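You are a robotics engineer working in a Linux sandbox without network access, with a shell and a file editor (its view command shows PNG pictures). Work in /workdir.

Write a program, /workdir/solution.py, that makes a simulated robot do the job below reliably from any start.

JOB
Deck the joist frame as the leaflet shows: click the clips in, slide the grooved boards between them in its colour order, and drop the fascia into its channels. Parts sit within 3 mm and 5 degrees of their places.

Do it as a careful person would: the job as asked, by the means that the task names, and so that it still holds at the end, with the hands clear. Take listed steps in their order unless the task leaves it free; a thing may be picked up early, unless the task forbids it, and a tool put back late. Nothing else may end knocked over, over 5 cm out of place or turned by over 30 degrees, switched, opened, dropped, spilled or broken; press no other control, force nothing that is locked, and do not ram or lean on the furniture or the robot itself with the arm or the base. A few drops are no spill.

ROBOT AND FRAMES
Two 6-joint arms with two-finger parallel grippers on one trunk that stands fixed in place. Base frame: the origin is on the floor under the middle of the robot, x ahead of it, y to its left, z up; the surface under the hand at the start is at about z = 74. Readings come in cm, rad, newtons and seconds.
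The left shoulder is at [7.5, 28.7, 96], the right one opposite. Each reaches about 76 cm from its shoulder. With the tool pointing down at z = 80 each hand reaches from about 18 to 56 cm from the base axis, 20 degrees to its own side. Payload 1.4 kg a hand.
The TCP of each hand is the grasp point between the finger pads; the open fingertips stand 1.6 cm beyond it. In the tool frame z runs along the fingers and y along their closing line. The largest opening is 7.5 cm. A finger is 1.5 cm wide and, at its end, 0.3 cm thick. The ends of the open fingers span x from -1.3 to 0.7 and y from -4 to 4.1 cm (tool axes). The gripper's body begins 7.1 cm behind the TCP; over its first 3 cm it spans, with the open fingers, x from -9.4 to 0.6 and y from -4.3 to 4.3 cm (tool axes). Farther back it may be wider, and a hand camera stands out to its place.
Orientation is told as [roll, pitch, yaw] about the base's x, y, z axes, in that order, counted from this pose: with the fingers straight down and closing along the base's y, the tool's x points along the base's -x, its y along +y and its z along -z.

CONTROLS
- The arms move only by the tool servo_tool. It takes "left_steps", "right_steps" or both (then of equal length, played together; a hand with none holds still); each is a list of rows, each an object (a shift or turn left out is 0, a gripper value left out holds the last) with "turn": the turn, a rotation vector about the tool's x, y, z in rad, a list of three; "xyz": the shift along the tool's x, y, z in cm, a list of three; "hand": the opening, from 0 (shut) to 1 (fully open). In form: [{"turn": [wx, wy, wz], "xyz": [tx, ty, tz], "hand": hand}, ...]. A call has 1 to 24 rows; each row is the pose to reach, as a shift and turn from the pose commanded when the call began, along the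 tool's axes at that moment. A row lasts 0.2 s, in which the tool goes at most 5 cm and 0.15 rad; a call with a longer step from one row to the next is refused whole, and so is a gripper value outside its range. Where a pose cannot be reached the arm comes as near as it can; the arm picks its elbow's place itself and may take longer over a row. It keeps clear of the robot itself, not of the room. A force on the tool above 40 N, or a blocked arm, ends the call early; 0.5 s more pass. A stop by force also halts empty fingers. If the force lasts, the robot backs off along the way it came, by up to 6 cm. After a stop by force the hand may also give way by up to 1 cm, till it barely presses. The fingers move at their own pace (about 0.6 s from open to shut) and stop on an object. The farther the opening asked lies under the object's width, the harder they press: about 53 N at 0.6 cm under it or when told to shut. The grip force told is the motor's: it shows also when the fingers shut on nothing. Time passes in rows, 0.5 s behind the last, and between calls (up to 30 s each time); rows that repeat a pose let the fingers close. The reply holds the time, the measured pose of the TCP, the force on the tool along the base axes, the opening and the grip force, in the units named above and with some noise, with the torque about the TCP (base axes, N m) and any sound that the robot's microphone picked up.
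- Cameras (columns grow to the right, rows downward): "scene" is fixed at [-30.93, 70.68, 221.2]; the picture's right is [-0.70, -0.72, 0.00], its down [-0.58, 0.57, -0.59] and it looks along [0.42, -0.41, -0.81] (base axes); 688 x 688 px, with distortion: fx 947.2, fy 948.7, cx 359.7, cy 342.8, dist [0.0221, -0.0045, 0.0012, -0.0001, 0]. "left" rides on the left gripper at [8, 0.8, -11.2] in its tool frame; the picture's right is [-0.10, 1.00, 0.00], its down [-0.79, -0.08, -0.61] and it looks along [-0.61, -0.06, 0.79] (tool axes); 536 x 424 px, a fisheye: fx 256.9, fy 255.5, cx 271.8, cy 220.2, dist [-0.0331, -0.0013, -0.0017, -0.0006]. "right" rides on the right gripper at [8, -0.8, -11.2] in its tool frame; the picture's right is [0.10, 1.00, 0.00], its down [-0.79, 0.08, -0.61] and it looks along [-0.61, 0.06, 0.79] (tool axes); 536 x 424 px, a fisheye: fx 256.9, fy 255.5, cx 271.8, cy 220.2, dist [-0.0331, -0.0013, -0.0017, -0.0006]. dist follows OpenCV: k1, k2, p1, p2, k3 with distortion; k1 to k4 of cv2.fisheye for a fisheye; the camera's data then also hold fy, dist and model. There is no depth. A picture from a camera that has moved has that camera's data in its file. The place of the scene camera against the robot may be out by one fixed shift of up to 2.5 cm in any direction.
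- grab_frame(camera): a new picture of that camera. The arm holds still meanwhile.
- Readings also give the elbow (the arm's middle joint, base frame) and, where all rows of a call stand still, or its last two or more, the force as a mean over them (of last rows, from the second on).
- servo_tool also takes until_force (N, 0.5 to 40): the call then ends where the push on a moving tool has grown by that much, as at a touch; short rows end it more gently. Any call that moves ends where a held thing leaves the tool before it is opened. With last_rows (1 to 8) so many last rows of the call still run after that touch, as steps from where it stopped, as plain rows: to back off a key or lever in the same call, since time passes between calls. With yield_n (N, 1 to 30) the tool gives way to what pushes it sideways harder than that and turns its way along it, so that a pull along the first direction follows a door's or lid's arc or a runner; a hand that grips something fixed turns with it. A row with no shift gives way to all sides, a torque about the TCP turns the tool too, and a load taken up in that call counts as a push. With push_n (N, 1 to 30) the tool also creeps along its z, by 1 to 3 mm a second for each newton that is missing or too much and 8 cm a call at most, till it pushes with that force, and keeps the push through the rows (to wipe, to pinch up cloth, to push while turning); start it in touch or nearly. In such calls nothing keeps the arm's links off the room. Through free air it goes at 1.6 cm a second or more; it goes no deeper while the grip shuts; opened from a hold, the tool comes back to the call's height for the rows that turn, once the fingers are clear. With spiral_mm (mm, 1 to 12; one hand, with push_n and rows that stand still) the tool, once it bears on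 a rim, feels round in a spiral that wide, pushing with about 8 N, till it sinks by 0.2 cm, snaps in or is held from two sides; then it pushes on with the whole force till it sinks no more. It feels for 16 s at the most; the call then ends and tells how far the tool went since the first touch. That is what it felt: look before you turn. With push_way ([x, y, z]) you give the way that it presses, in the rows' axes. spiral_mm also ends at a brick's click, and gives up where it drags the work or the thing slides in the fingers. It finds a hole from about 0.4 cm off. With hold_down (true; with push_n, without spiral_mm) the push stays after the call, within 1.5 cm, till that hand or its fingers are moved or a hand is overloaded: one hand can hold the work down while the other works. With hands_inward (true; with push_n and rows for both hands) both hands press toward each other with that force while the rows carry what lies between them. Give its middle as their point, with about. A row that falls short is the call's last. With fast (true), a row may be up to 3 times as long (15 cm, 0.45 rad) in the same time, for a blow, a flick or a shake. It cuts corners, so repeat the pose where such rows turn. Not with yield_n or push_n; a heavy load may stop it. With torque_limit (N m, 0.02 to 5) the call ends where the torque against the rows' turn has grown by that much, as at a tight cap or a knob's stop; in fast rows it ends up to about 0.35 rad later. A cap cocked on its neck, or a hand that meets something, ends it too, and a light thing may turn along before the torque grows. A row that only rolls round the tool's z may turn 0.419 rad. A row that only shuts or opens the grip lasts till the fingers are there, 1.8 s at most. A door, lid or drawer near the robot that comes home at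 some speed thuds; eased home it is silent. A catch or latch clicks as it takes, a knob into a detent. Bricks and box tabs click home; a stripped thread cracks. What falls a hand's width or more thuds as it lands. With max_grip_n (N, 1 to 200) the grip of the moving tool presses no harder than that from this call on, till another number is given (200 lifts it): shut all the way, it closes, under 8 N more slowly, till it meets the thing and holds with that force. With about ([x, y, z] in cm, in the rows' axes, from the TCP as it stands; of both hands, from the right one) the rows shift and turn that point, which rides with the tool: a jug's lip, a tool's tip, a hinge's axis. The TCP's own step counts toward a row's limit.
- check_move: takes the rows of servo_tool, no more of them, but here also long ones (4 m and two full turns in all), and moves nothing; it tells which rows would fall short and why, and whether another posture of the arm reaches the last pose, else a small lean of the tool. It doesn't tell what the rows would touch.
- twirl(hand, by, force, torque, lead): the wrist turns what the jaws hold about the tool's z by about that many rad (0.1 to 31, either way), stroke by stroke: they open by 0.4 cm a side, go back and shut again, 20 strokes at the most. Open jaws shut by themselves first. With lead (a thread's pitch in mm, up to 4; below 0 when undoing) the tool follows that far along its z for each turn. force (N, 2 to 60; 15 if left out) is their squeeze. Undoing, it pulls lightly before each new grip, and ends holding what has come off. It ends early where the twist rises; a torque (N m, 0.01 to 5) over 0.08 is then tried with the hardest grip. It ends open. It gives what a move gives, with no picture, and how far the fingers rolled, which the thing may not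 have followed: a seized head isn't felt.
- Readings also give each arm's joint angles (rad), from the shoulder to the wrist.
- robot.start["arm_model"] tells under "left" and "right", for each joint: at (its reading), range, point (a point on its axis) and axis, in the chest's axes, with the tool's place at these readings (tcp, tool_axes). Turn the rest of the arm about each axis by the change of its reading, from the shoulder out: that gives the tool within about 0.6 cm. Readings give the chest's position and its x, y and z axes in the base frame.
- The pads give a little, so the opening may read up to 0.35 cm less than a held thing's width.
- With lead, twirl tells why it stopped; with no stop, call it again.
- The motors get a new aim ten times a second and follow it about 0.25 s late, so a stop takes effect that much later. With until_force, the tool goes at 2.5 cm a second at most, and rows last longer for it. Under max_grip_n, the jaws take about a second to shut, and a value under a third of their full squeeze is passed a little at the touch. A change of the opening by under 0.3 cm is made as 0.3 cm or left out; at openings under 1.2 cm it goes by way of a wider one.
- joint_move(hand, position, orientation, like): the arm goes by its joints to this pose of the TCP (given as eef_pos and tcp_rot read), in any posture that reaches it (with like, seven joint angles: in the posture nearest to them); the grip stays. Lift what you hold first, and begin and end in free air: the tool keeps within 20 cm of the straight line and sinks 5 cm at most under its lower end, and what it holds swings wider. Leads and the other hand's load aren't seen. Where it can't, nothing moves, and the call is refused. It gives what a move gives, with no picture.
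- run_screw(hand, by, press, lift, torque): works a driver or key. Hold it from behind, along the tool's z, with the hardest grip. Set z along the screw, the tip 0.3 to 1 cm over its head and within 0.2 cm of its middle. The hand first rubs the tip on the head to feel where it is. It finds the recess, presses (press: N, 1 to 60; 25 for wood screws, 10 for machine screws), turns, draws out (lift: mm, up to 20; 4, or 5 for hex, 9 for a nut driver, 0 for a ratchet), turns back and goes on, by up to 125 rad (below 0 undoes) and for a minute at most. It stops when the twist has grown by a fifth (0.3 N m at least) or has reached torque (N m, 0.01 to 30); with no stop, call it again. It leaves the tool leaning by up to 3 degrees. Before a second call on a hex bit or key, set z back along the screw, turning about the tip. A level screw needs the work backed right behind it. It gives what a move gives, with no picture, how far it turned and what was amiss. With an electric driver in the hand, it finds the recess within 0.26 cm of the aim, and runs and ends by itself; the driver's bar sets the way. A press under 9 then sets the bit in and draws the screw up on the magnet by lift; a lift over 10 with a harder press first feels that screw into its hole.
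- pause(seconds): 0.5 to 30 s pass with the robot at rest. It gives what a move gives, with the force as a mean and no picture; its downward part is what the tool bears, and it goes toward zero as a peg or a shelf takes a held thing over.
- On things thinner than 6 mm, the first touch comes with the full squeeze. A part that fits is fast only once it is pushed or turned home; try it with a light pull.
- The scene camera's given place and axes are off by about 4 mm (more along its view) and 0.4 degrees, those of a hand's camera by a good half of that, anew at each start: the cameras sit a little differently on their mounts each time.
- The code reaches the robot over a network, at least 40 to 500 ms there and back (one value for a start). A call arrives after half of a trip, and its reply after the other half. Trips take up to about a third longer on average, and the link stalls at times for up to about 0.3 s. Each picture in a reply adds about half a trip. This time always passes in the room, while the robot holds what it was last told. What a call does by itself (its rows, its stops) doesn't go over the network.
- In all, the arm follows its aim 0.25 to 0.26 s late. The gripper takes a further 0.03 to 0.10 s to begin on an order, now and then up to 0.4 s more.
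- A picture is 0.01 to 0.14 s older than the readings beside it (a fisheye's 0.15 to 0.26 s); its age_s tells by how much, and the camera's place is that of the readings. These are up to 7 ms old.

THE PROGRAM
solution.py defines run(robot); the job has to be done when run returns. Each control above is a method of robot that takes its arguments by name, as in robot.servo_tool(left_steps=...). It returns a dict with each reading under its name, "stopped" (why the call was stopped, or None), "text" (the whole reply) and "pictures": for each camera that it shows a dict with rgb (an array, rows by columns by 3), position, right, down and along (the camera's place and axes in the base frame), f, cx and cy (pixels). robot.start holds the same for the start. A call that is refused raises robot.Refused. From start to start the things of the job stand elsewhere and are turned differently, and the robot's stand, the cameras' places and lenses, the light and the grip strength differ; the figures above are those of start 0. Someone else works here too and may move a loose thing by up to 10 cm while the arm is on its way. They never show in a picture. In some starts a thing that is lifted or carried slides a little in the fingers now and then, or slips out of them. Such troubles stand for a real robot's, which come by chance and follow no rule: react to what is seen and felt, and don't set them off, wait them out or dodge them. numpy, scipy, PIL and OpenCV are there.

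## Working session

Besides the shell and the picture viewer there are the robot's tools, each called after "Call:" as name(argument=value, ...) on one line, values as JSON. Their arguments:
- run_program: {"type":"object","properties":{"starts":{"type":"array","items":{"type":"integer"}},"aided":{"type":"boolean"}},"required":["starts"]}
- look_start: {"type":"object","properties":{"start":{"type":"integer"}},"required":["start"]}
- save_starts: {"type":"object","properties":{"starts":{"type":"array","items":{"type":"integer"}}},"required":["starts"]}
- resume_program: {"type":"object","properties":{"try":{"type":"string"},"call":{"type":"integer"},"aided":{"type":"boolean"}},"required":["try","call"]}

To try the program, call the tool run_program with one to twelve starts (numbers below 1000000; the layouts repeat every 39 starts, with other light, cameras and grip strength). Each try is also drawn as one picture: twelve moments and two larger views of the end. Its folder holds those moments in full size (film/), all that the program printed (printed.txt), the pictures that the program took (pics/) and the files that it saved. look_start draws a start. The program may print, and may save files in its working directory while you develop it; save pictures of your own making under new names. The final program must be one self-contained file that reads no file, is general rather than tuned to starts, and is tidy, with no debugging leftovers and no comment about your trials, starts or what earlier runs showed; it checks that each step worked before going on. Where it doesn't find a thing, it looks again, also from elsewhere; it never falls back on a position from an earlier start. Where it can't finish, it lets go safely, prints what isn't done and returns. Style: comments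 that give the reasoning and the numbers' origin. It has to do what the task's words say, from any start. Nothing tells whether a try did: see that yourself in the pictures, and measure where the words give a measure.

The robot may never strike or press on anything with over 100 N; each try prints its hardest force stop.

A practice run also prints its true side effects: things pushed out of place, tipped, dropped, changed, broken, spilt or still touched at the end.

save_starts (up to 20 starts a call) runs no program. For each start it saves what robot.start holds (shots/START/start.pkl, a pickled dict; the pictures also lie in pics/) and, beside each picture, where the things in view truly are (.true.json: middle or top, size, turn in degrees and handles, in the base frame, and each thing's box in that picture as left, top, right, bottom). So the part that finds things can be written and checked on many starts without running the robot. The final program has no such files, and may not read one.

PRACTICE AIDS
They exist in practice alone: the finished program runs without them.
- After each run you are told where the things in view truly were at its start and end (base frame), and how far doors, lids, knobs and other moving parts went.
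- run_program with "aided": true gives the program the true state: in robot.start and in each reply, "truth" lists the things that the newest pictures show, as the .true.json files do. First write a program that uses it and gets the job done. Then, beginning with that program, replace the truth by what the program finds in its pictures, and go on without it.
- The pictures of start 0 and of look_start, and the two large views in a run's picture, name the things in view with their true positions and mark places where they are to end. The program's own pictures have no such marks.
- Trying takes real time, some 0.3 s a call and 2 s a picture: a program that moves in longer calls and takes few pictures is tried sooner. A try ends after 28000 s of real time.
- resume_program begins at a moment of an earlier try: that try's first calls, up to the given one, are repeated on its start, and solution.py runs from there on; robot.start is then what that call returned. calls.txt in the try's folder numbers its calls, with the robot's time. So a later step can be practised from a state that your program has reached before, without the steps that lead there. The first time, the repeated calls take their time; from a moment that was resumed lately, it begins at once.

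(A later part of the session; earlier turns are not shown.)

```bash
cd /workdir && cat src/40_hand.py src/50_room.py
```

```text
# ---------------------------------------------------------------------------
# Arms and hands
# ---------------------------------------------------------------------------

JOINTS = [0, 1, 3, 4, 5, 6]  # the third of the seven readings is a dummy


def camera_pose(picture):
    axes = np.array([picture[name] for name in ('right', 'down', 'along')]).T
    return pose(picture['position'], turned(rotvec(axes)))


class Arm:
    """The arm's kinematics, from the model that the robot gives at the start."""

    def __init__(self, start, side):
        model = start['arm_model'][side]
        chest = pose(start['chest position'], np.array(start['chest axes']).T)
        self.home = np.array(model['at'])[JOINTS]
        self.axes = np.array(model['axis'])[JOINTS] @ chest[:3, :3].T
        self.axes /= norm(self.axes, axis=1, keepdims=True)
        self.pivots = apply(chest, np.array(model['point'])[JOINTS])
        self.limits = np.array(model['range'])[JOINTS].T
        self.tool = chest @ pose(model['tcp'], turned(rotvec(np.array(model['tool_axes']).T)))

    def forward(self, joints):
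        """Tool pose and its Jacobian."""
        T, axes, pivots = np.eye(4), [], []
        for axis, pivot, R in zip(self.axes, self.pivots, turned(self.axes * (joints - self.home)[:, None])):
            axes.append(T[:3, :3] @ axis)
            pivots.append(apply(T, pivot))
            T = T @ pose(pivot - R @ pivot, R)
        T = T @ self.tool
        return T, np.vstack([np.cross(axes, T[:3, 3] - pivots).T, np.transpose(axes)])

    def solve(self, target, joints=None):
        """Joint angles for a tool pose, or None if it is out of reach."""
        joints = self.home if joints is None else joints
        scale = np.array([1, 1, 1, 20, 20, 20.0])  # a radian counts like the hand's length
        for _ in range(40):
            T, J = self.forward(joints)
            miss = np.r_[target[:3, 3] - T[:3, 3], rotvec(target[:3, :3] @ T[:3, :3].T)] * scale
            if norm(miss) < 0.005:
                return joints
            J = J * scale[:, None]
            step = J.T @ np.linalg.solve(J @ J.T + 0.2 * np.eye(6), miss)
            joints = np.clip(joints + step * min(1, 0.4 / np.abs(step).max()), *self.limits)
        return None

    def allows(self, joints, elbow):
        """A solution with the elbow still bent by that much (rad) and no joint at its stop."""
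        return joints is not None and joints[2] > elbow and \
            np.all(joints > self.limits[0] + 0.06) and np.all(joints < self.limits[1] - 0.06)


class Hand:
    """One hand. Poses given to it are true ones: `offset` and `twist` turn readings into them."""

    def __init__(self, robot, side):
        self.robot, self.side = robot, side
        self.mirror = 1 if side == 'right' else -1
        self.arm = Arm(robot.start, side)
        self.offset, self.twist = np.zeros(3), np.eye(3)
        self.table_colour = np.array([140.0, 128.0, 110.0])  # a first guess: the room's light is warm
        self.load = None  # the width of what it holds
        self.note(robot.start)
        self.aim = self.reading
        self.first_picture = robot.start['pictures'][side]
        self.mount = self.given_mount = inv(self.reading) @ camera_pose(self.first_picture)

    def note(self, reply):
        R = Rotation.from_euler('xyz', reply[self.side + '_tcp_rot']).as_matrix() @ DOWN
        self.reading = pose(reply[self.side + '_eef_pos'], R)
        self.joints = np.array(reply[self.side + '_joint angles'])[JOINTS]
        self.force = np.array(reply[self.side + '_wrist_force'])
        self.gap = reply[self.side + '_finger_gap']
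        self.reply = reply

    @property
    def pose(self):
        return self.as_true(self.reading)

    @property
    def camera(self):
        return self.pose @ self.mount

    def as_true(self, T):
        return pose(T[:3, 3] + self.offset, self.twist @ T[:3, :3])

    def as_read(self, T):
        return pose(T[:3, 3] - self.offset, self.twist.T @ T[:3, :3])

    def correct(self, true_camera, reading=None):
        """Take over where a picture showed the camera to be (at an earlier reading, if given)."""
        T, reading = true_camera @ inv(self.mount), self.reading if reading is None else reading
        self.offset = T[:3, 3] - reading[:3, 3]
        self.twist = turned(rotvec(T[:3, :3] @ reading[:3, :3].T))

    def reaches(self, T, elbow=0.45):
        return self.arm.allows(self.arm.solve(self.as_read(T)), elbow)

    def strain(self, T):
        """What a pose costs: infinite out of reach, and something where the arm is stretched or its wrist wound up."""
        joints = self.arm.solve(self.as_read(T))
        if not self.arm.allows(joints, 0.45):
            return np.inf
        spare = min((joints - self.arm.limits[0]).min(), (self.arm.limits[1] - joints).min())
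        return 6 * max(0, 1.0 - joints[2]) + 10 * max(0, 0.25 - spare)

    def drawn_in(self, T):
        """The pose, drawn towards the shoulder until the elbow is well bent."""
        inward = (self.arm.pivots[0] - T[:3, 3]) * (1, 1, 0)
        steps = (pose(inward / norm(inward) * step) @ T for step in range(8))
        return next((step for step in steps if self.reaches(step, 0.7)), T)

    def detour(self, start, end):
        """Poses to pass on the way, if a straight line would run a joint into its stop: those of a move by the joints."""
        first, last = (self.arm.solve(self.as_read(T)) for T in (start, end))
        joints, parts = first, np.arange(1, 6) / 6
        for part in parts:
            if joints is not None:
                joints = self.arm.solve(self.as_read(between(start, end, part)), joints)
        if first is None or last is None or (joints is not None and np.abs(joints - last).max() < 1):
            return []
        vias = [self.as_true(self.arm.forward(first + part * (last - first))[0]) for part in parts]
        print('   DETOUR')  #DBG
        return [pose((*T[:2, 3], between(start, end, part)[2, 3]), T[:3, :3]) for T, part in zip(vias, parts)]

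    def told(self, words):
        return words in self.reply['text']

    def send(self, aims, gap=None, **options):
        """One call through these commanded poses; tells whether it ran to its end."""
        rows = []
        for aim in aims:
            step = inv(self.aim) @ aim
            rows.append({'xyz': step[:3, 3].tolist(), 'turn': rotvec(step).tolist()})
            if gap is not None:
                rows[-1]['hand'] = gap / FULL_GAP
        self.note(self.robot.servo_tool(**{self.side + '_steps': rows}, **options))
        # A call that is cut short leaves the command where the tool stands; one that presses, somewhere near.
        whole = not self.reply['stopped'] and not self.told('out of reach') and not self.told('now the measured')
        self.aim = aims[-1] if whole and 'push_n' not in options else self.reading
        extra = [t for t in self.reply['text'].split('\n') if not t.startswith(('left_', 'right_', 'time_s', 'chest', 'left joints', 'right joints'))]  #DBG
        print(f"   {self.side[0]} t={self.reply['time_s']} n={len(rows)} at {self.pose[:3, 3]} lag {self.reading[:3, 3] - aims[-1][:3, 3]} F {self.force} gap {self.gap}/{self.reply[self.side + '_gripper_force']:.0f} { {k: v for k, v in options.items() if k != 'push_way'} or ''} {extra or ''}")  #DBG
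        if self.load and self.gap < 0.55 * self.load:
            self.load = None
            raise Slip(f'what the {self.side} hand held has slipped out')
        return whole

    def follow(self, aims, gap=None, pace=4.5, rest=1, **options):
        """Go through commanded poses in straight lines at up to `pace` cm a row, then rest some rows.

        The arms are springy and would swing on after a sudden stop, so each leg is eased in and out.
        """
        rows, last = [], self.aim
        for aim in aims:
            way, turn = aim[:3, 3] - last[:3, 3], rotvec(aim[:3, :3] @ last[:3, :3].T)
            count = int(np.ceil(np.pi / 2 * max(norm(way) / pace, norm(turn) / 0.14, 1e-6)))
            rows += [between(last, aim, part) for part in (1 - np.cos(np.pi * np.arange(1, count + 1) / count)) / 2]
            last = aim
        rows += [last] * rest
        calls = np.array_split(np.arange(len(rows)), (len(rows) + 23) // 24)
        return all(self.send(rows[call[0]:call[-1] + 1], gap, **options) for call in calls)

    def move(self, *targets, **options):
        return self.follow([self.as_read(T) for T in targets], **options)

    def settle(self, target, within=0.1, tries=3, above=0.15, askew=0.015, point=shift()):
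        """Joint friction leaves the tool some millimetres off its command, so aim off by what is missing.

        It is content with `point` (tool axes) `within` this distance sideways, up to `above` too high or low,
        and `askew` (rad).
        """
        for attempt in range(tries + 1):
            miss, turn = ((target - self.pose) @ point)[:3, 3], rotvec(target[:3, :3] @ self.pose[:3, :3].T)
            if norm(miss[:2]) < within and abs(miss[2]) < above and norm(turn) < askew:
                return True
            # A turn smaller than that would only be swallowed by the wrist's friction.
            turn = turned(turn * (norm(turn) >= askew))
            way = miss - (turn - np.eye(3)) @ self.pose[:3, :3] @ point[:3, 3]
            # Friction accounts for a centimetre; a tool that lags more is up against something.
            blocked = attempt and norm(self.aim[:3, 3] - self.reading[:3, 3]) > 1.8
            if attempt == tries or blocked or not self.follow([pose(self.aim[:3, 3] + way, turn @ self.aim[:3, :3])], pace=1.5):
                return False

    def slide(self, way, **options):
        """Shift the command by this much along the base's axes."""
        return self.follow([pose(way) @ self.aim], **options)

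    def press(self, way, force, rows=2, **options):
        """Creep along `way` (base axes) until the tool pushes with this force."""
        self.send([self.aim] * rows, push_n=force, push_way=(self.pose[:3, :3].T @ way).tolist(), **options)

    def grip(self, gap):
        self.load = None
        self.send([self.aim] * 3, gap)

    def view(self, picture, gap):
        """A picture of this hand's camera with the hand's own parts masked."""
        view, to_camera = View(picture, self.table_colour), inv(self.mount)
        for side, lines in finger_lines(self.mirror, gap):
            for part in (slice(0, 2), slice(1, None)):
                view.cover(apply(to_camera, np.vstack([line[part] for line in lines])))
            root = ((-5, 0.6), side * (gap / 2 + np.array([0.25, 2.4])), (-7.5, -5))
            view.cover(apply(to_camera, corners(root)))
        # The rack and the body behind it, in slices, since the fisheye bends their edge.
        for y in np.arange(-4.8, 4, 1.6):
            view.cover(apply(to_camera, corners(((0, 0.7), (y, y + 1.6), (-14, -6.5)))))
        return view

    def look(self, masked=True):
        """A picture taken at rest: it is a quarter of a second old, so a swinging hand would be misplaced."""
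        for _ in range(3):
            picture = self.robot.grab_frame(camera=self.side)['pictures'][self.side]
            moved = norm((self.reading @ self.given_mount)[:3, 3] - picture['position'])
            if moved < 0.22:
                break
            print('   swinging', moved)  #DBG
            self.note(self.robot.pause(seconds=0.5))
        view = self.view(picture, self.gap) if masked else View(picture, self.table_colour)
        LOG.append(dict(side=self.side, picture=picture, reading=self.reading, pose=self.pose, mount=self.mount, white=self.table_colour, gap=self.gap, t=self.reply['time_s']))  #DBG
        print(f'   pic {len(LOG) - 1} {self.side}')  #DBG
        return view

    def calibrate(self):
        """The camera sits some 2 mm off its given place; its view of the open fingers tells how."""
        view = self.look(masked=False)
        # Turned about the camera, so that the slack stays a shift of 2 mm and a turn of 0.2 degrees.
        shape = finger_shape(self.mirror, self.gap)
        shape.points = shape.points - self.mount[:3, 3]
        to_eye = pose(self.mount[:3, 3])
        fit = search(view, shape, inv(self.mount) @ to_eye, (0.2, 0.2, 0.2, 0.2, 0.2, 0.2), radius=10)
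        print('calib', self.side, fit.share, fit.count, show(to_eye @ inv(fit.T)))  #DBG
        if fit.share > 0.6:
            self.mount = to_eye @ inv(fit.T)
        return fit.share > 0.6


# ---------------------------------------------------------------------------
# The work place: what is where
# ---------------------------------------------------------------------------

UP = np.array([0.0, 0.0, 1.0])
# Tool poses (x, y, z, lean) of the left hand from which its camera overlooks the table; the right
# hand's are their mirror images. The first one is also where a hand waits, out of the other's way.
LOOKOUTS = [(31, 27, 102, 22), (25, 27, 102, 0), (36, 10, 102, 22), (38, 40, 100, 25), (26, 8, 102, 0)]
# The fascia, 7.5 cm high, is the tallest thing on the table; fingers and load pass 2.5 cm over it.
CLEAR = TABLE + 10
TABLE_TOP = ((-30, 24), (-52, 41), (-8, 6))  # in frame axes; what lies further off belongs to other work


class Room:
    """Both hands and all that they have seen. The frame is screwed down, so it anchors every pose."""

    def __init__(self, robot):
        self.left, self.right = self.hands = Hand(robot, 'left'), Hand(robot, 'right')
        self.frame = None
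        self.holder = Thing('clip holder', (10, 16, 2), WOOD, (-0.05, 0.19, 0.33))
        self.fascia = Thing('fascia', (25.6, 1.6, 7.5), LIGHT, (0.55, 0.0, 0.0))
        self.grey = Thing('grey board', BOARD, WARM, (-0.05, 0.06, 0.09), spread=0.05)
        self.beige = Thing('beige board', BOARD, WOOD, (0.15, 0.18, 0.37))
        self.red = Thing('red board', BOARD, RED, (-0.8, 0.65, 0.28), spread=0.18)
        self.loose = [self.fascia, self.red, self.holder, self.beige, self.grey]  # the plainest to see first
        self.seats = list(HOLDER_SEATS)   # of the holder, with a clip in them
        self.parked = []                  # slots in which a clip stands loose
        self.clicked = []                 # slots in which a clip is home
        self.laid = {}                    # lanes with a board, and how far it is from home

    def other(self, hand):
        return self.left if hand is self.right else self.right

    # -- getting about ------------------------------------------------------

    def clearance(self, hand, T, gap, but=()):
        """Least distance of the hand in this pose from the things on the table and the robot's platform."""
        balls = hand_hull(hand.mirror, gap)
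        boxes = [(np.eye(4), PLATFORM_BOX), (self.frame, LEAFLET_BOX)]
        boxes += [(self.frame, box) for box in FRAME_BOXES if 'frame' not in but]
        boxes += [(thing.T, box) for thing in self.loose if thing.T is not None and thing not in but
                  for box in [thing.box] + thing.solids]
        centres = apply(T, balls[:, :3])
        return min((distance_to_box(centres, place, box) - balls[:, 3]).min() for place, box in boxes)

    def travel(self, hand, target, gap=None, height=CLEAR + 2):
        """Up to `height` (of the TCP), across, and down to the target; the other hand makes way first."""
        other = self.other(hand)
        if norm(other.pose[:3, 3] - self.lookout(other)[:3, 3]) > 4:
            self.go(other, self.lookout(other))
        self.go(hand, target, gap, height)

    def go(self, hand, target, gap=None, height=CLEAR + 2):
        way = [target]
        if norm(hand.pose[:2, 3] - target[:2, 3]) > 3 or norm(rotvec(inv(hand.pose) @ target)) > 0.5:
            up, over = (hand.drawn_in(shift(z=height - T[2, 3]) @ T) if T[2, 3] < height else None for T in (hand.pose, target))
            way = [up, *hand.detour(hand.pose if up is None else up, target if over is None else over), over, target]
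            way = [T for T in way if T is not None]
        if not hand.move(*way, gap=gap, rest=2):
            raise Setback(f'the {hand.side} arm was stopped on its way')
        # In free air the tool is within a centimetre of its true command, whatever a press has left over.
        if norm(hand.aim[:3, 3] - hand.reading[:3, 3]) > 1.0:
            hand.aim = hand.reading

    def lookout(self, hand, index=0):
        x, y, z, lean = LOOKOUTS[index]
        return tool_at((x, -hand.mirror * y, z), lean)

    def withdraw(self, gap=None):
        """Both hands to their lookouts, the higher one first."""
        for hand in sorted(self.hands, key=lambda hand: -hand.pose[2, 3]):
            if norm((hand.pose - self.lookout(hand))[:3]) > 1.2:
                self.go(hand, self.lookout(hand))
            if gap is not None and abs(hand.gap - gap) > 0.5:
                hand.grip(gap)

    # -- the frame ----------------------------------------------------------

    def fittings(self, but=None):
        """Boxes round the clips and boards on the frame, `but` the board in this lane."""
        solids = [box for slot in self.parked + self.clicked for box in clip_solids(*slot)]
        return solids + [((-8.7 - short, 8.8 - short), (y - 2.95, y + 2.95), (-0.1, BOARD[2] + 0.1))
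                         for y, short in self.laid.items() if y != but]

    def frame_edges(self):
        return frame_shape(self.fittings())

    def hide(self, view, camera, things):
        for thing in things:
            if thing.T is not None:
                view.cover(apply(inv(camera) @ thing.T, corners(thing.box)), 2)

    def spot_frame(self, hand, view):
        """The frame's pose before the camera, or None. The wrist may be tilted by 6 degrees from its reading."""
        shape, guesses = self.frame_edges(), []
        for roll in (-4, 0, 4):
            for pitch in (-4, 0, 4):
                camera = pose(hand.camera[:3, 3], (spin(roll, pitch) @ hand.camera)[:3, :3])
                merit, T = sweep(view, camera, TABLE + FRAME_HEIGHT, shape, np.arange(-9, 10, 3))[0]
                guesses.append((merit, inv(camera) @ T))
        guesses.sort(key=lambda guess: -guess[0])
        fit = max((search(view, shape, T, (1.5, 1.5, 1.5, 3, 3, 3), 8) for _, T in guesses[:4]), key=Fit.hits)
        print('spot frame', fit.share, fit.count)  #DBG
        return fit.T if fit.share > 0.75 and fit.count > 150 else None

    def sight_frame(self, hand, view):
        """Correct the hand's pose by the frame in its picture; tells whether the frame showed."""
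        shape = self.frame_edges()
        for starts in (1, 8):
            fit = search(view, shape, inv(hand.camera) @ self.frame, (1, 1, 1, 3, 3, 3), starts=starts)
            if fit.share > 0.85:
                break
        good = fit.share > 0.7 and fit.count > 50
        if good:
            hand.correct(self.frame @ inv(fit.T))
        print(f'   frame {fit.share:.2f}/{fit.count} offset {hand.offset} twist {np.degrees(rotvec(hand.twist))}')  #DBG
        return good

    def survey(self):
        """Calibrate both cameras and anchor the frame."""
        sightings = []
        for hand in self.hands:
            self.go(hand, self.lookout(hand), FULL_GAP)
        for hand in self.hands:
            calibrated = False
            for index in range(len(LOOKOUTS)):
                if index:
                    self.travel(hand, self.lookout(hand, index))
                calibrated = calibrated or hand.calibrate()
                view = hand.look()
                seen = self.spot_frame(hand, view)
                if calibrated and seen is not None:
                    sightings.append((hand, view, inv(seen), hand.reading))
                    break
            else:
                raise Setback(f'the {hand.side} camera does not find the joist frame')
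        # A hand's position reads far better than its turn, so the line between the hands gives the frame's heading.
        in_frame = np.array([(camera @ inv(hand.mount))[:2, 3] for hand, _, camera, _ in sightings])
        as_read = np.array([reading[:2, 3] for *_, reading in sightings])
        self.frame = spin(yaw=np.angle(complex(*(as_read[0] - as_read[1])) / complex(*(in_frame[0] - in_frame[1])), True))
        self.frame[:3, 3] = (*(as_read.mean(0) - self.frame[:2, :2] @ in_frame.mean(0)), TABLE + FRAME_HEIGHT)
        print('frame', show(self.frame))  #DBG
        for hand, view, camera, reading in sightings:
            camera = self.frame @ camera
            hand.correct(camera, reading)
            # The commonest hue before the frame and beside it is the bare table's.
            top, seen = view.from_above(view.colour, camera, TABLE)
            off = np.abs(GRID - self.frame[:2, 3] + (4, 0))
            cells = top[seen & (off[..., 0] < 20) & (off[..., 1] < 36) & ((off[..., 0] > 13) | (off[..., 1] > 16))]
            hues = shade(cells)[:, 1:]
            alike = max((norm(hues - hue, axis=1) < 0.06 for hue in hues[::50]), key=np.sum)
            balance = np.median(cells[alike], 0) / MID
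            hand.table_colour = hand.table_colour * balance
            view.colour /= balance
            print('table', hand.table_colour, alike.mean())  #DBG
        # The boards lie to the left of the frame, holder and fascia to its right.
        for hand, view, camera, _ in sightings[::-1]:
            self.spot(view, self.frame @ camera, [t for t in self.loose if (t.size == BOARD) == (hand is self.left)])

    # -- loose things -------------------------------------------------------

    def spot(self, view, camera, things):
        """Look all over one picture for these things."""
        for box in FRAME_BOXES:
            view.cover(apply(inv(camera) @ self.frame, corners(box)), 0)
        self.hide(view, camera, self.loose)
        self.holder.solids = [box for seat in self.seats for box in clip_solids(*seat)]
        for thing in things:
            shape, likeness = thing.shape(), thing.likeness(view.colour).astype(np.float32)
            fits = [refine(view, thing.shape(inv(camera) @ T), inv(camera) @ T, (1, 1, 0.3, 1, 1, 4), (8, 6, 4, 3, 2, 2))
                    for _, T in sweep(view, camera, thing.height, shape, np.arange(-90, 90, 4), likeness, 4)]
            fits = [fit for fit in fits if distance_to_box((camera @ fit.T)[:3, 3], self.frame, TABLE_TOP) == 0 and
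                    thing.shows(view, fit, 0.6)]
            if fits:
                thing.rest_at(camera @ max(fits, key=Fit.hits).T)
                self.hide(view, camera, [thing])
                print('spotted', thing.name, show(thing.T))  #DBG

    def review(self):
        """Somebody else works here too: see from the lookouts whether the loose things are still where they were."""
        self.withdraw(FULL_GAP)
        views = [(hand, hand.look()) for hand in self.hands]
        views = [(hand.camera, view) for hand, view in views if self.sight_frame(hand, view)]
        for thing in self.loose:
            shares = []
            for camera, view in views if thing.T is not None else []:
                view.blocks = [(inv(camera) @ self.frame, FRAME_BOXES)]
                view.blocks += [(inv(camera) @ other.T, [other.box]) for other in self.loose if other is not thing and other.T is not None]
                fit = search(view, thing.shape(inv(camera) @ thing.T), inv(camera) @ thing.T, (0.5, 0.5, 0.2, 1, 1, 2), 6)
                if fit.count > 0.5 * len(thing.shape().points):
                    shares.append(fit.share)
            print('   review', thing.name, np.array(shares))  #DBG
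            if shares and max(shares) < 0.55:
                thing.T = None
        for camera, view in views:
            view.blocks = []
            self.spot(view, camera, [thing for thing in self.loose if thing.T is None])

    def find(self, thing):
        """Go from lookout to lookout until the thing is seen."""
        hands = self.hands if thing.size == BOARD else self.hands[::-1]
        for hand, index in [(hand, index) for hand in hands for index in range(len(LOOKOUTS))]:
            if thing.T is not None:
                return
            self.travel(hand, self.lookout(hand, index), FULL_GAP)
            view = hand.look()
            self.sight_frame(hand, view)
            self.spot(view, hand.camera, [thing])
        if thing.T is None:
            raise Setback(f'the {thing.name} is nowhere to be seen')

    def sight(self, hand, thing):
        """From close by: update where the thing lies, and the hand's tilt and height by it."""
        view = hand.look()
        if thing is self.fascia:
            # Seen end on, it is too narrow to tell tilt and height. The frame does, where it shows.
            slack = (3, 1, 0.1, 0.5, 0.5, 3) if self.sight_frame(hand, view) else (3, 1, 0.4, 2, 2, 3)
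            fit = track(view, thing.size, inv(hand.camera) @ thing.T, slack)
        else:
            guess = inv(hand.camera) @ thing.T
            for starts in (1, 8):
                fit = search(view, thing.shape(guess), guess, (1, 1, 0.7, 2, 2, 4), starts=starts)
                if fit.share > 0.9:
                    break
        if not thing.shows(view, fit, 0.35, 0.6 if thing is self.fascia else 0.75):
            thing.T = None
            raise Setback(f'the {thing.name} is not where it was')
        if thing is not self.fascia:
            hand.correct(levelled(hand.camera, fit.T, thing.height))
        thing.rest_at(hand.camera @ fit.T)
        print('   at', show(thing.T), 'twist', np.degrees(rotvec(hand.twist)))  #DBG
```

```bash
cd /workdir && cat src/60_clips.py src/65_watch.py src/70_porter.py
```

```text
# ---------------------------------------------------------------------------
# Clips
# ---------------------------------------------------------------------------

FINGERTIP = shift(0.6, 0, 1.6)  # its corner on the camera's side, the lowest point of a leaning finger
# The fingertips pinch the fin just above the wings, which end 1.34 cm up, and a little before its middle.
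CLIP_GRIP, CLIP_GAP = (-0.35, 0, 1.5), 1.7
CLIP_LEANS = (30, 25, 35, 20, 40, 15, 45, 50)
SLOTS = [(x, y) for x in (JOIST_X, -JOIST_X) for y in SLOT_YS]  # the leaflet's order: far joist first


def clip_grasp(place, lean, above=0.0):
    return place @ shift(z=above) @ tool_at(CLIP_GRIP, lean) @ inv(FINGERTIP)


def between_pads(T):
    """A held thing's pose in tool axes as the pads leave it: centred, and turned about the closing line only."""
    return shift(T[0, 3], 0, T[2, 3]) @ spin(pitch=np.degrees(np.arctan2(T[0, 2], T[2, 2])))


def facing_away(T):
    """Of a symmetric thing's two headings, the one that points away from the robot."""
    return T @ spin(yaw=180) if T[0, 0] < 0 else T


class Clipper:
    """Takes clips from the holder by their fins and clicks them into the joists."""

    def __init__(self, room):
        self.room = room

    def slot_pose(self, slot):
        return self.room.frame @ shift(*slot)

    def seat_pose(self, seat):
        return facing_away(self.room.holder.T @ shift(*seat))

    def grips(self, place, hands, but):
        """The (hand, lean) pairs that can stand over this place and at it, with what each costs."""
        costs = {}
        for hand in hands:
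            for lean in CLIP_LEANS:
                low = clip_grasp(place, lean)
                if self.room.clearance(hand, low, CLIP_GAP, but) > 1.0 and hand.reaches(low) and \
                        hand.reaches(clip_grasp(place, lean, 3.5)):
                    # Much lean flattens the camera's view, and a stretched arm is soft.
                    costs[hand, lean] = abs(lean - 28) / 10 + 6 * max(0, 1.0 - hand.arm.solve(hand.as_read(low))[2])
        return costs

    def route(self, slot):
        """The next hop (source, hand, lean, target) of a clip on its way to this slot.

        Where no hand reaches both ends, the clip is first stood loose in a free slot, there to be taken anew.
        """
        room = self.room
        free = {s: self.grips(self.slot_pose(s), room.hands, ['frame']) for s in SLOTS if s not in room.clicked}
        if room.parked:
            sources = {('slot', s): free[s] for s in room.parked}
        else:
            room.find(room.holder)
            sources = {('seat', s): self.grips(self.seat_pose(s), room.hands, [room.holder]) for s in room.seats}

        def hops(first, second):
            return [(first[grip] + second[grip], grip) for grip in first if grip in second]

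        options = []
        for source, grips in sources.items():
            options += [(cost, source, *grip, slot) for cost, grip in hops(grips, free[slot])]
            for relay in free:
                onward = [cost for cost, _ in hops(free[relay], free[slot])]
                if relay != slot and relay not in room.parked and onward:
                    extra = min(onward) + (5 if relay[0] == slot[0] else 9)
                    options += [(cost + extra, source, *grip, relay) for cost, grip in hops(grips, free[relay])]
        if not options:
            raise Setback('no hand can bring a clip to its slot')
        return min(options, key=lambda option: option[0])[1:]

    def take(self, source, hand, lean):
        """Pull a clip out of the holder or a slot; gives its pose in tool axes."""
        room, (kind, spot) = self.room, source

        def place():
            return self.seat_pose(spot) if kind == 'seat' else self.slot_pose(spot) @ shift(z=0.1)

        def sight():
            if kind == 'seat':
                room.sight(hand, room.holder)
            elif not room.sight_frame(hand, hand.look()):
                raise Setback('the frame does not show')

        room.travel(hand, hand.drawn_in(clip_grasp(place(), lean, 5 if kind == 'seat' else 4)), CLIP_GAP)
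        sight()
        # Line up 0.8 cm over the fin's top, then come down astride it.
        for _ in range(2):
            hand.settle(clip_grasp(place(), lean, 1.8), 0.15, above=0.3)
            sight()
            if norm((clip_grasp(place(), lean) - hand.pose)[:2, 3]) < 0.25:
                break
        hand.settle(clip_grasp(place(), lean), 0.25, 3, 0.2)
        print('  grasp off', show(inv(place()) @ hand.pose @ FINGERTIP))  #DBG
        hand.grip(0)
        sight()
        held = between_pads(inv(hand.pose) @ place())
        print('  held', show(held), 'tip', show(inv(held) @ FINGERTIP))  #DBG
        if not 0.35 < hand.gap < 0.9:
            hand.grip(CLIP_GAP)
            hand.slide(4 * UP)
            raise Setback('the fingers missed the fin')
        hand.load = hand.gap
        (room.seats if kind == 'seat' else room.parked).remove(spot)
        room.holder.solids = [box for seat in room.seats for box in clip_solids(*seat)]
        hand.slide(3 * UP, pace=0.9, rest=0)
        return held

    def sight_held(self, hand, held):
        """Picture of frame and held clip: corrects the hand and gives the clip's pose in tool axes."""
        view, to_camera = hand.look(), inv(hand.mount)
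        fit = refine(view, silhouette(view, to_camera @ held, CLIP_PARTS), to_camera @ held,
                     (0.08, 0.03, 0.08, 0.5, 2, 0.5), (4, 3, 2, 2))
        print(f'   clip {fit.share:.2f}/{fit.count} moved {show(inv(held) @ hand.mount @ fit.T)}')  #DBG
        if fit.share > 0.6:
            held = hand.mount @ fit.T
        view.cover(apply(to_camera @ held, corners(CLIP_BOX)), 2)
        if not self.room.sight_frame(hand, view):
            raise Setback('the frame does not show')
        return held

    def set(self, hand, held, slot, click):
        """Stand the held clip in a slot, and push it home if it is to stay there."""
        room, place = self.room, self.slot_pose(slot)

        def tool(above):
            return place @ shift(z=above) @ inv(held)

        room.travel(hand, hand.drawn_in(tool(4.5)), height=CLEAR + 4)
        held = self.sight_held(hand, held)
        for attempt in range(3):
            for _ in range(3):
                hand.settle(tool(CLIP_TENON + 0.45), 0.08)
                held = self.sight_held(hand, held)
                off = (inv(place) @ hand.pose @ held)[:3, 3]
                print('  over slot', show(inv(place) @ hand.pose @ held))  #DBG
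                if norm(off[:2]) < 0.12:
                    break
            # Unclicked, the clip stands 0.2 cm high. On the rim, this command makes a push of about 6 N.
            hand.slide(-(off[2] + 0.3) * UP, pace=0.5)
            if (inv(place) @ hand.pose @ held)[2, 3] > 0.7:
                hand.press(-UP, 3, spiral_mm=4)
            print('  in slot', show(inv(place) @ hand.pose @ held))  #DBG
            if (inv(place) @ hand.pose @ held)[2, 3] < 0.7:
                break
            hand.slide(2 * UP)
        else:
            raise Setback('the clip does not find its slot')
        snapped = False
        for force in (22, 30):  # it takes 15 to 18 N
            if click and not snapped:
                hand.send([shift(z=-0.5 * row) @ hand.aim for row in range(1, 25)], until_force=force)
                snapped = hand.told('snap')
        hand.grip(CLIP_GAP)
        hand.slide(3 * UP - hand.pose[:3, 2], pace=1.5)
        (room.clicked if snapped else room.parked).append(slot)

    def fill(self):
        for slot in SLOTS:
            while slot not in self.room.clicked:
                source, hand, lean, target = self.route(slot)
                print('HOP', source, hand.side, lean, target)  #DBG
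                self.set(hand, self.take(source, hand, lean), target, target == slot)
                mark(self.room)  #DBG


# ---------------------------------------------------------------------------
# One hand watches the other's work
# ---------------------------------------------------------------------------

WATCH_GAP = 1.5  # nearly shut, the watcher's fingers hide least
# Tool poses from which to watch: frame x, distance to the work's side, height over the frame, lean, turn to the work.
POSTS = list(itertools.product(range(-22, 3, 4), (15, 19, 23), (13, 17, 21), (20, 35), (0, 20, 40, 60)))
# How far a held thing may be from where the readings put it (cm and degrees): after a short move, and after a
# long one or a slide in the fingers.
NARROW, WIDE = (0.15, 0.2, 0.2, 0.5, 1, 0.7), (0.5, 0.5, 0.6, 1, 2.5, 1.5)


class Watcher:
    """The idle hand's camera. The working hand's own is blind to the far end of a long part, and cannot tell
    where it is to a millimetre; part and frame in one picture from the side do.
    """

    def __init__(self, room, worker, thing):
        self.room, self.worker, self.hand, self.thing = room, worker, room.other(worker), thing
        self.post = None

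    def blocks(self, camera, tool, gap, lane=None):
        return [(inv(camera) @ tool, hand_boxes(gap)),
                (inv(camera) @ self.room.frame, self.room.fittings(lane) + FRAME_SOLIDS)]

    def choose_post(self, places, tools, gap):
        """The post with the best sight of the thing at these places, well clear of the worker at these tool poses."""
        room, hand, thing = self.room, self.hand, self.thing
        view, edges = hand.view(hand.first_picture, WATCH_GAP), room.frame_edges()
        side = (inv(room.frame) @ places[0])[1, 3]
        rated = []
        for x, y, z, lean, yaw in POSTS:
            T = room.frame @ tool_at((x, side - hand.mirror * y, z), lean, hand.mirror * yaw)
            camera, merit = T @ hand.mount, np.inf
            if not view.sees(view.project(apply(inv(camera), [place[:3, 3] for place in places]))).any():
                continue
            for place, tool in zip(places, tools):
                view.blocks = self.blocks(camera, tool, gap)
                before = inv(camera) @ place
                seen = view.shows(apply(before, box_outline(thing.size, before).points)).mean()
                ends = view.shows(apply(before, corners(thing.box))).reshape(2, 4).any(1).mean()
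                view.blocks = [view.blocks[0], (before, [thing.box])]
                frame = edges.outline(view, inv(camera) @ room.frame)[2].sum()
                # Accuracy goes with what is in sight, both ends above all, and with nearness; a flat view blurs the top.
                way = (camera - place)[:3, 3]
                merit = min(merit, seen * ends * np.sqrt(frame) * min(way[2] / norm(way), 0.7) / norm(way))
            rated.append((merit, T))
        for merit, T in sorted(rated, key=lambda post: -post[0]):
            own = np.vstack([apply(T, corners(box)) for box in hand_boxes(WATCH_GAP)])
            apart = min(min(distance_to_box(own, tool, box).min() for box in hand_boxes(gap)) for tool in tools)
            apart = min([apart] + [distance_to_box(apply(tool, corners(box)), T, mine).min()
                                   for tool in tools for box in hand_boxes(gap) for mine in hand_boxes(WATCH_GAP)])
            if apart > 4 and hand.strain(T) < 1.5 and room.clearance(hand, T, WATCH_GAP) > 2.5:
                print(f'POST {merit:.3f} apart {apart:.1f}', (inv(room.frame) @ T)[:3, 3] - (0, side, 0), 'lean', round(np.degrees(np.arccos(-T[2, 2]))), 'yaw', round(heading(T @ pose(R=DOWN))))  #DBG
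                return T
        raise Setback(f'the {hand.side} hand finds no place to watch from')

    def take_post(self, places, tools, gap):
        self.post = self.choose_post(places, tools, gap)
        self.return_to_post()

    def return_to_post(self):
        self.room.go(self.hand, self.post, WATCH_GAP)

    def measure(self, guess, slacks, lane=None):
        """The thing's pose, or None if it is not about there. A wider slack is tried if the fit is poor."""
        room, hand, thing = self.room, self.hand, self.thing
        view = hand.look()
        worker = self.blocks(hand.camera, self.worker.pose, self.worker.gap)[0]
        view.blocks = [worker, (inv(hand.camera) @ guess, [grown(thing.box, 0.5)])]
        if not room.sight_frame(hand, view):
            raise Setback('the frame does not show')
        view.blocks, fits = self.blocks(hand.camera, self.worker.pose, self.worker.gap, lane), []
        for slack in slacks:
            fits.append(track(view, thing.size, inv(hand.camera) @ guess, slack))
            print(f'   watch {fits[-1].share:.2f}/{fits[-1].count} off {show(inv(guess) @ hand.camera @ fits[-1].T)}')  #DBG
            if fits[-1].share > 0.72:
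                break
        fit = max(fits, key=Fit.hits)
        LOG[-1].update(held=fit.T, size=thing.size, blocks=view.blocks, camera=hand.camera, guess=guess, slack=slack, frame=room.frame, fittings=room.fittings())  #DBG
        return hand.camera @ fit.T if fit.share > 0.6 and fit.count > 30 else None


# ---------------------------------------------------------------------------
# Picking up and setting down the long parts
# ---------------------------------------------------------------------------

# The table round the frame, less 3 cm at its edges, and the strip before the frame that the boards are fed along.
BENCH = ((-25.5, 12.5), (-46, 37))
FEED_STRIP = ((-25, -10), (-9.2, 9.2), (-FRAME_HEIGHT, 5))
SPOTS = [shift(x, y, -FRAME_HEIGHT) @ spin(yaw=yaw)
         for x in range(-24, 12, 3) for y in range(-42, 37, 3) for yaw in range(0, 180, 30)]


def grasp(behind, depth, lean):
    """Tool pose in a long thing's axes: across its width, with the fingertips this deep under its top."""
    return tool_at((-behind, 0, -depth), lean) @ inv(FINGERTIP)


class Porter:
    """Brings a board or the fascia into a hand that can also do what comes next with it.

    `grasps` are (cost, tool pose in the thing's axes); a way is a hand and the index of a grasp.
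    """

    def __init__(self, room, thing, grasps):
        self.room, self.thing, self.grasps = room, thing, grasps
        self.gap = min(thing.size[1] + 2.0, 7.1)
        self.all_ways = [(hand, k) for hand in room.hands for k in range(len(grasps))]
        self.way = self.hand = self.held = self.watcher = None

    def ways(self, places, among=None, flips=(0, 180), but=()):
        """The ways that can hold the thing in all these places and lift it off the first: {way: (cost, flip)}."""
        found = {}
        for hand, k in self.all_ways if among is None else among:
            cost, tool = self.grasps[k]
            for flip in flips:
                tools = [place @ spin(yaw=flip) @ tool for place in places]
                tools.append(shift(z=4) @ tools[0])
                strain = 0
                for T in tools:
                    strain += hand.strain(T) / len(tools)
                    if strain == np.inf:
                        break
                else:
                    spare = min(self.room.clearance(hand, T, self.gap, (self.thing, *but)) for T in tools)
                    if spare > 0.4:
                        found[hand, k] = min(found.get((hand, k), (np.inf,)), (cost + strain + 3 * max(0, 1.5 - spare), flip))
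        return found

    def free_spots(self, near, keep_clear=()):
        """Places on the table with 2.5 cm of room all round, the nearest first."""
        room, thing = self.room, self.thing
        boxes = [(room.frame, box) for box in FRAME_BOXES + list(keep_clear)]
        boxes += [(other.T, other.box) for other in room.loose if other is not thing and other.T is not None]
        outline, spots = thing.shape().points - (0, 0, 1.5), []
        for spot in SPOTS:
            spot = shift(z=thing.size[2]) @ spot
            plan = apply(spot, outline)[:, :2]
            if np.all(plan.min(0) > np.array(BENCH)[:, 0]) and np.all(plan.max(0) < np.array(BENCH)[:, 1]) and \
                    all(distance_to_box(apply(room.frame @ spot, outline) * (1, 1, 0) + (0, 0, TABLE + 1), T, box).min() > 2.5
                        for T, box in boxes):
                spots.append(room.frame @ spot)
        return sorted(spots, key=lambda T: norm((T - near)[:2, 3]) + 8 * abs(np.sin(np.radians(heading(inv(T) @ near)))))

    def relocate(self, onward, keep_clear=()):
        """Move the thing to the nearest free spot from which one of the `onward` ways can take it."""
        here = self.ways([self.thing.T])
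        for spot in self.free_spots(self.thing.T, keep_clear) if here else []:
            there = self.ways([spot], here) if self.ways([spot], onward) else {}
            if there:
                way = min(there, key=lambda way: here[way][0] + there[way][0])
                print('RELOCATE', self.thing.name, way[0].side, way[1], show(inv(self.room.frame) @ spot))  #DBG
                self.pick(way, here[way][1])
                return self.put(spot @ spin(yaw=there[way][1]))
        raise Setback(f'no hand can move the {self.thing.name} to a better place')

    def fetch(self, onward):
        """Pick the thing up in one of the `onward` ways, if need be after moving it; gives that way's flip."""
        for _ in range(2):
            self.room.find(self.thing)
            here = self.ways([self.thing.T], onward)
            if here:
                way = min(here, key=lambda way: here[way][0] + onward[way][0])
                print('FETCH', self.thing.name, way[0].side, way[1], here[way], onward[way])  #DBG
                self.pick(way, here[way][1])
                return onward[way][1]
            self.relocate(onward)
        raise Setback(f'the {self.thing.name} lies out of reach')

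    def pick(self, way, flip):
        room, thing = self.room, self.thing
        hand, tool = way[0], self.grasps[way[1]][1]
        thing.T = thing.T @ spin(yaw=flip)
        astride = -(tool @ FINGERTIP)[2, 3]
        room.travel(hand, hand.drawn_in(shift(z=astride + 4) @ thing.T @ tool), self.gap)
        room.sight(hand, thing)
        # Line up 1 cm over its top, then come down astride it.
        for _ in range(2):
            hand.settle(shift(z=astride + 1) @ thing.T @ tool, 0.15, above=0.4)
            room.sight(hand, thing)
            if norm((thing.T @ tool - hand.pose)[:2, 3]) < 0.3:
                break
        hand.settle(thing.T @ tool, 0.3, 2, 0.25)
        held = inv(hand.pose) @ thing.T
        print('  grasp off', show(inv(held) @ inv(tool)))  #DBG
        hand.grip(0)
        self.way, self.hand, self.held = way, hand, between_pads(held)
        thing.T = None
        if abs(hand.gap - thing.size[1]) > 0.6:
            self.let_go()
            raise Setback(f'the fingers missed the {thing.name}')
        hand.load = thing.size[1]
        hand.slide(3 * UP, pace=1.2, rest=0)

    def tool(self, place):
        """Where the tool is when the held thing is at this place."""
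        return place @ inv(self.held)

    def place(self):
        return self.hand.pose @ self.held

    def shifted(self, x=0.0, y=0.0, z=0.0):
        """The hand's command, shifted along the frame's axes."""
        return pose(self.room.frame[:3, :3] @ (x, y, z)) @ self.hand.aim

    def post_watcher(self, places):
        self.watcher = Watcher(self.room, self.hand, self.thing)
        self.watcher.take_post(places, [self.tool(place) for place in places], self.gap)

    def watch(self, slacks=(NARROW, WIDE)):
        """Have the watcher measure the held thing; that also takes up the hand's error and any slide in the fingers."""
        T = self.watcher.measure(self.place(), slacks)
        if T is None:
            raise Setback(f'the {self.thing.name} does not show in the fingers')
        self.held = inv(self.hand.pose) @ T

    def carry(self, place):
        """Bring the held thing here, with its underside passing 3 cm over all else."""
        hand = self.hand
        hang = self.tool(place)[2, 3] - place[2, 3] + self.thing.size[2]
        self.room.travel(hand, hand.drawn_in(self.tool(place)), height=CLEAR + 0.5 + hang)

    def put(self, spot):
        self.carry(shift(z=3) @ spot)
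        self.hand.settle(self.tool(shift(z=1) @ spot), 0.4, 2, 0.3)
        # The arm hangs back by half a centimetre; a command 0.8 cm too deep sets the thing down with about 1 N.
        self.hand.slide((spot[2, 3] - (self.hand.pose @ self.held)[2, 3] - 0.8) * UP, pace=0.6)
        print('  put', show(inv(spot) @ self.hand.pose @ self.held))  #DBG
        self.thing.rest_at(self.hand.pose @ self.held)
        self.let_go()

    def let_go(self):
        self.hand.grip(self.gap)
        self.hand.slide(5 * UP, pace=1.5)

    def unload(self):
        """After a setback: set down what is still in the hand, on the nearest free spot."""
        if self.hand and self.hand.load:
            self.hand.slide(3 * UP, pace=1.2)
            for spot in self.free_spots(self.place()):
                for _, flip in self.ways([spot], [self.way]).values():
                    return self.put(spot @ spin(yaw=flip))
```

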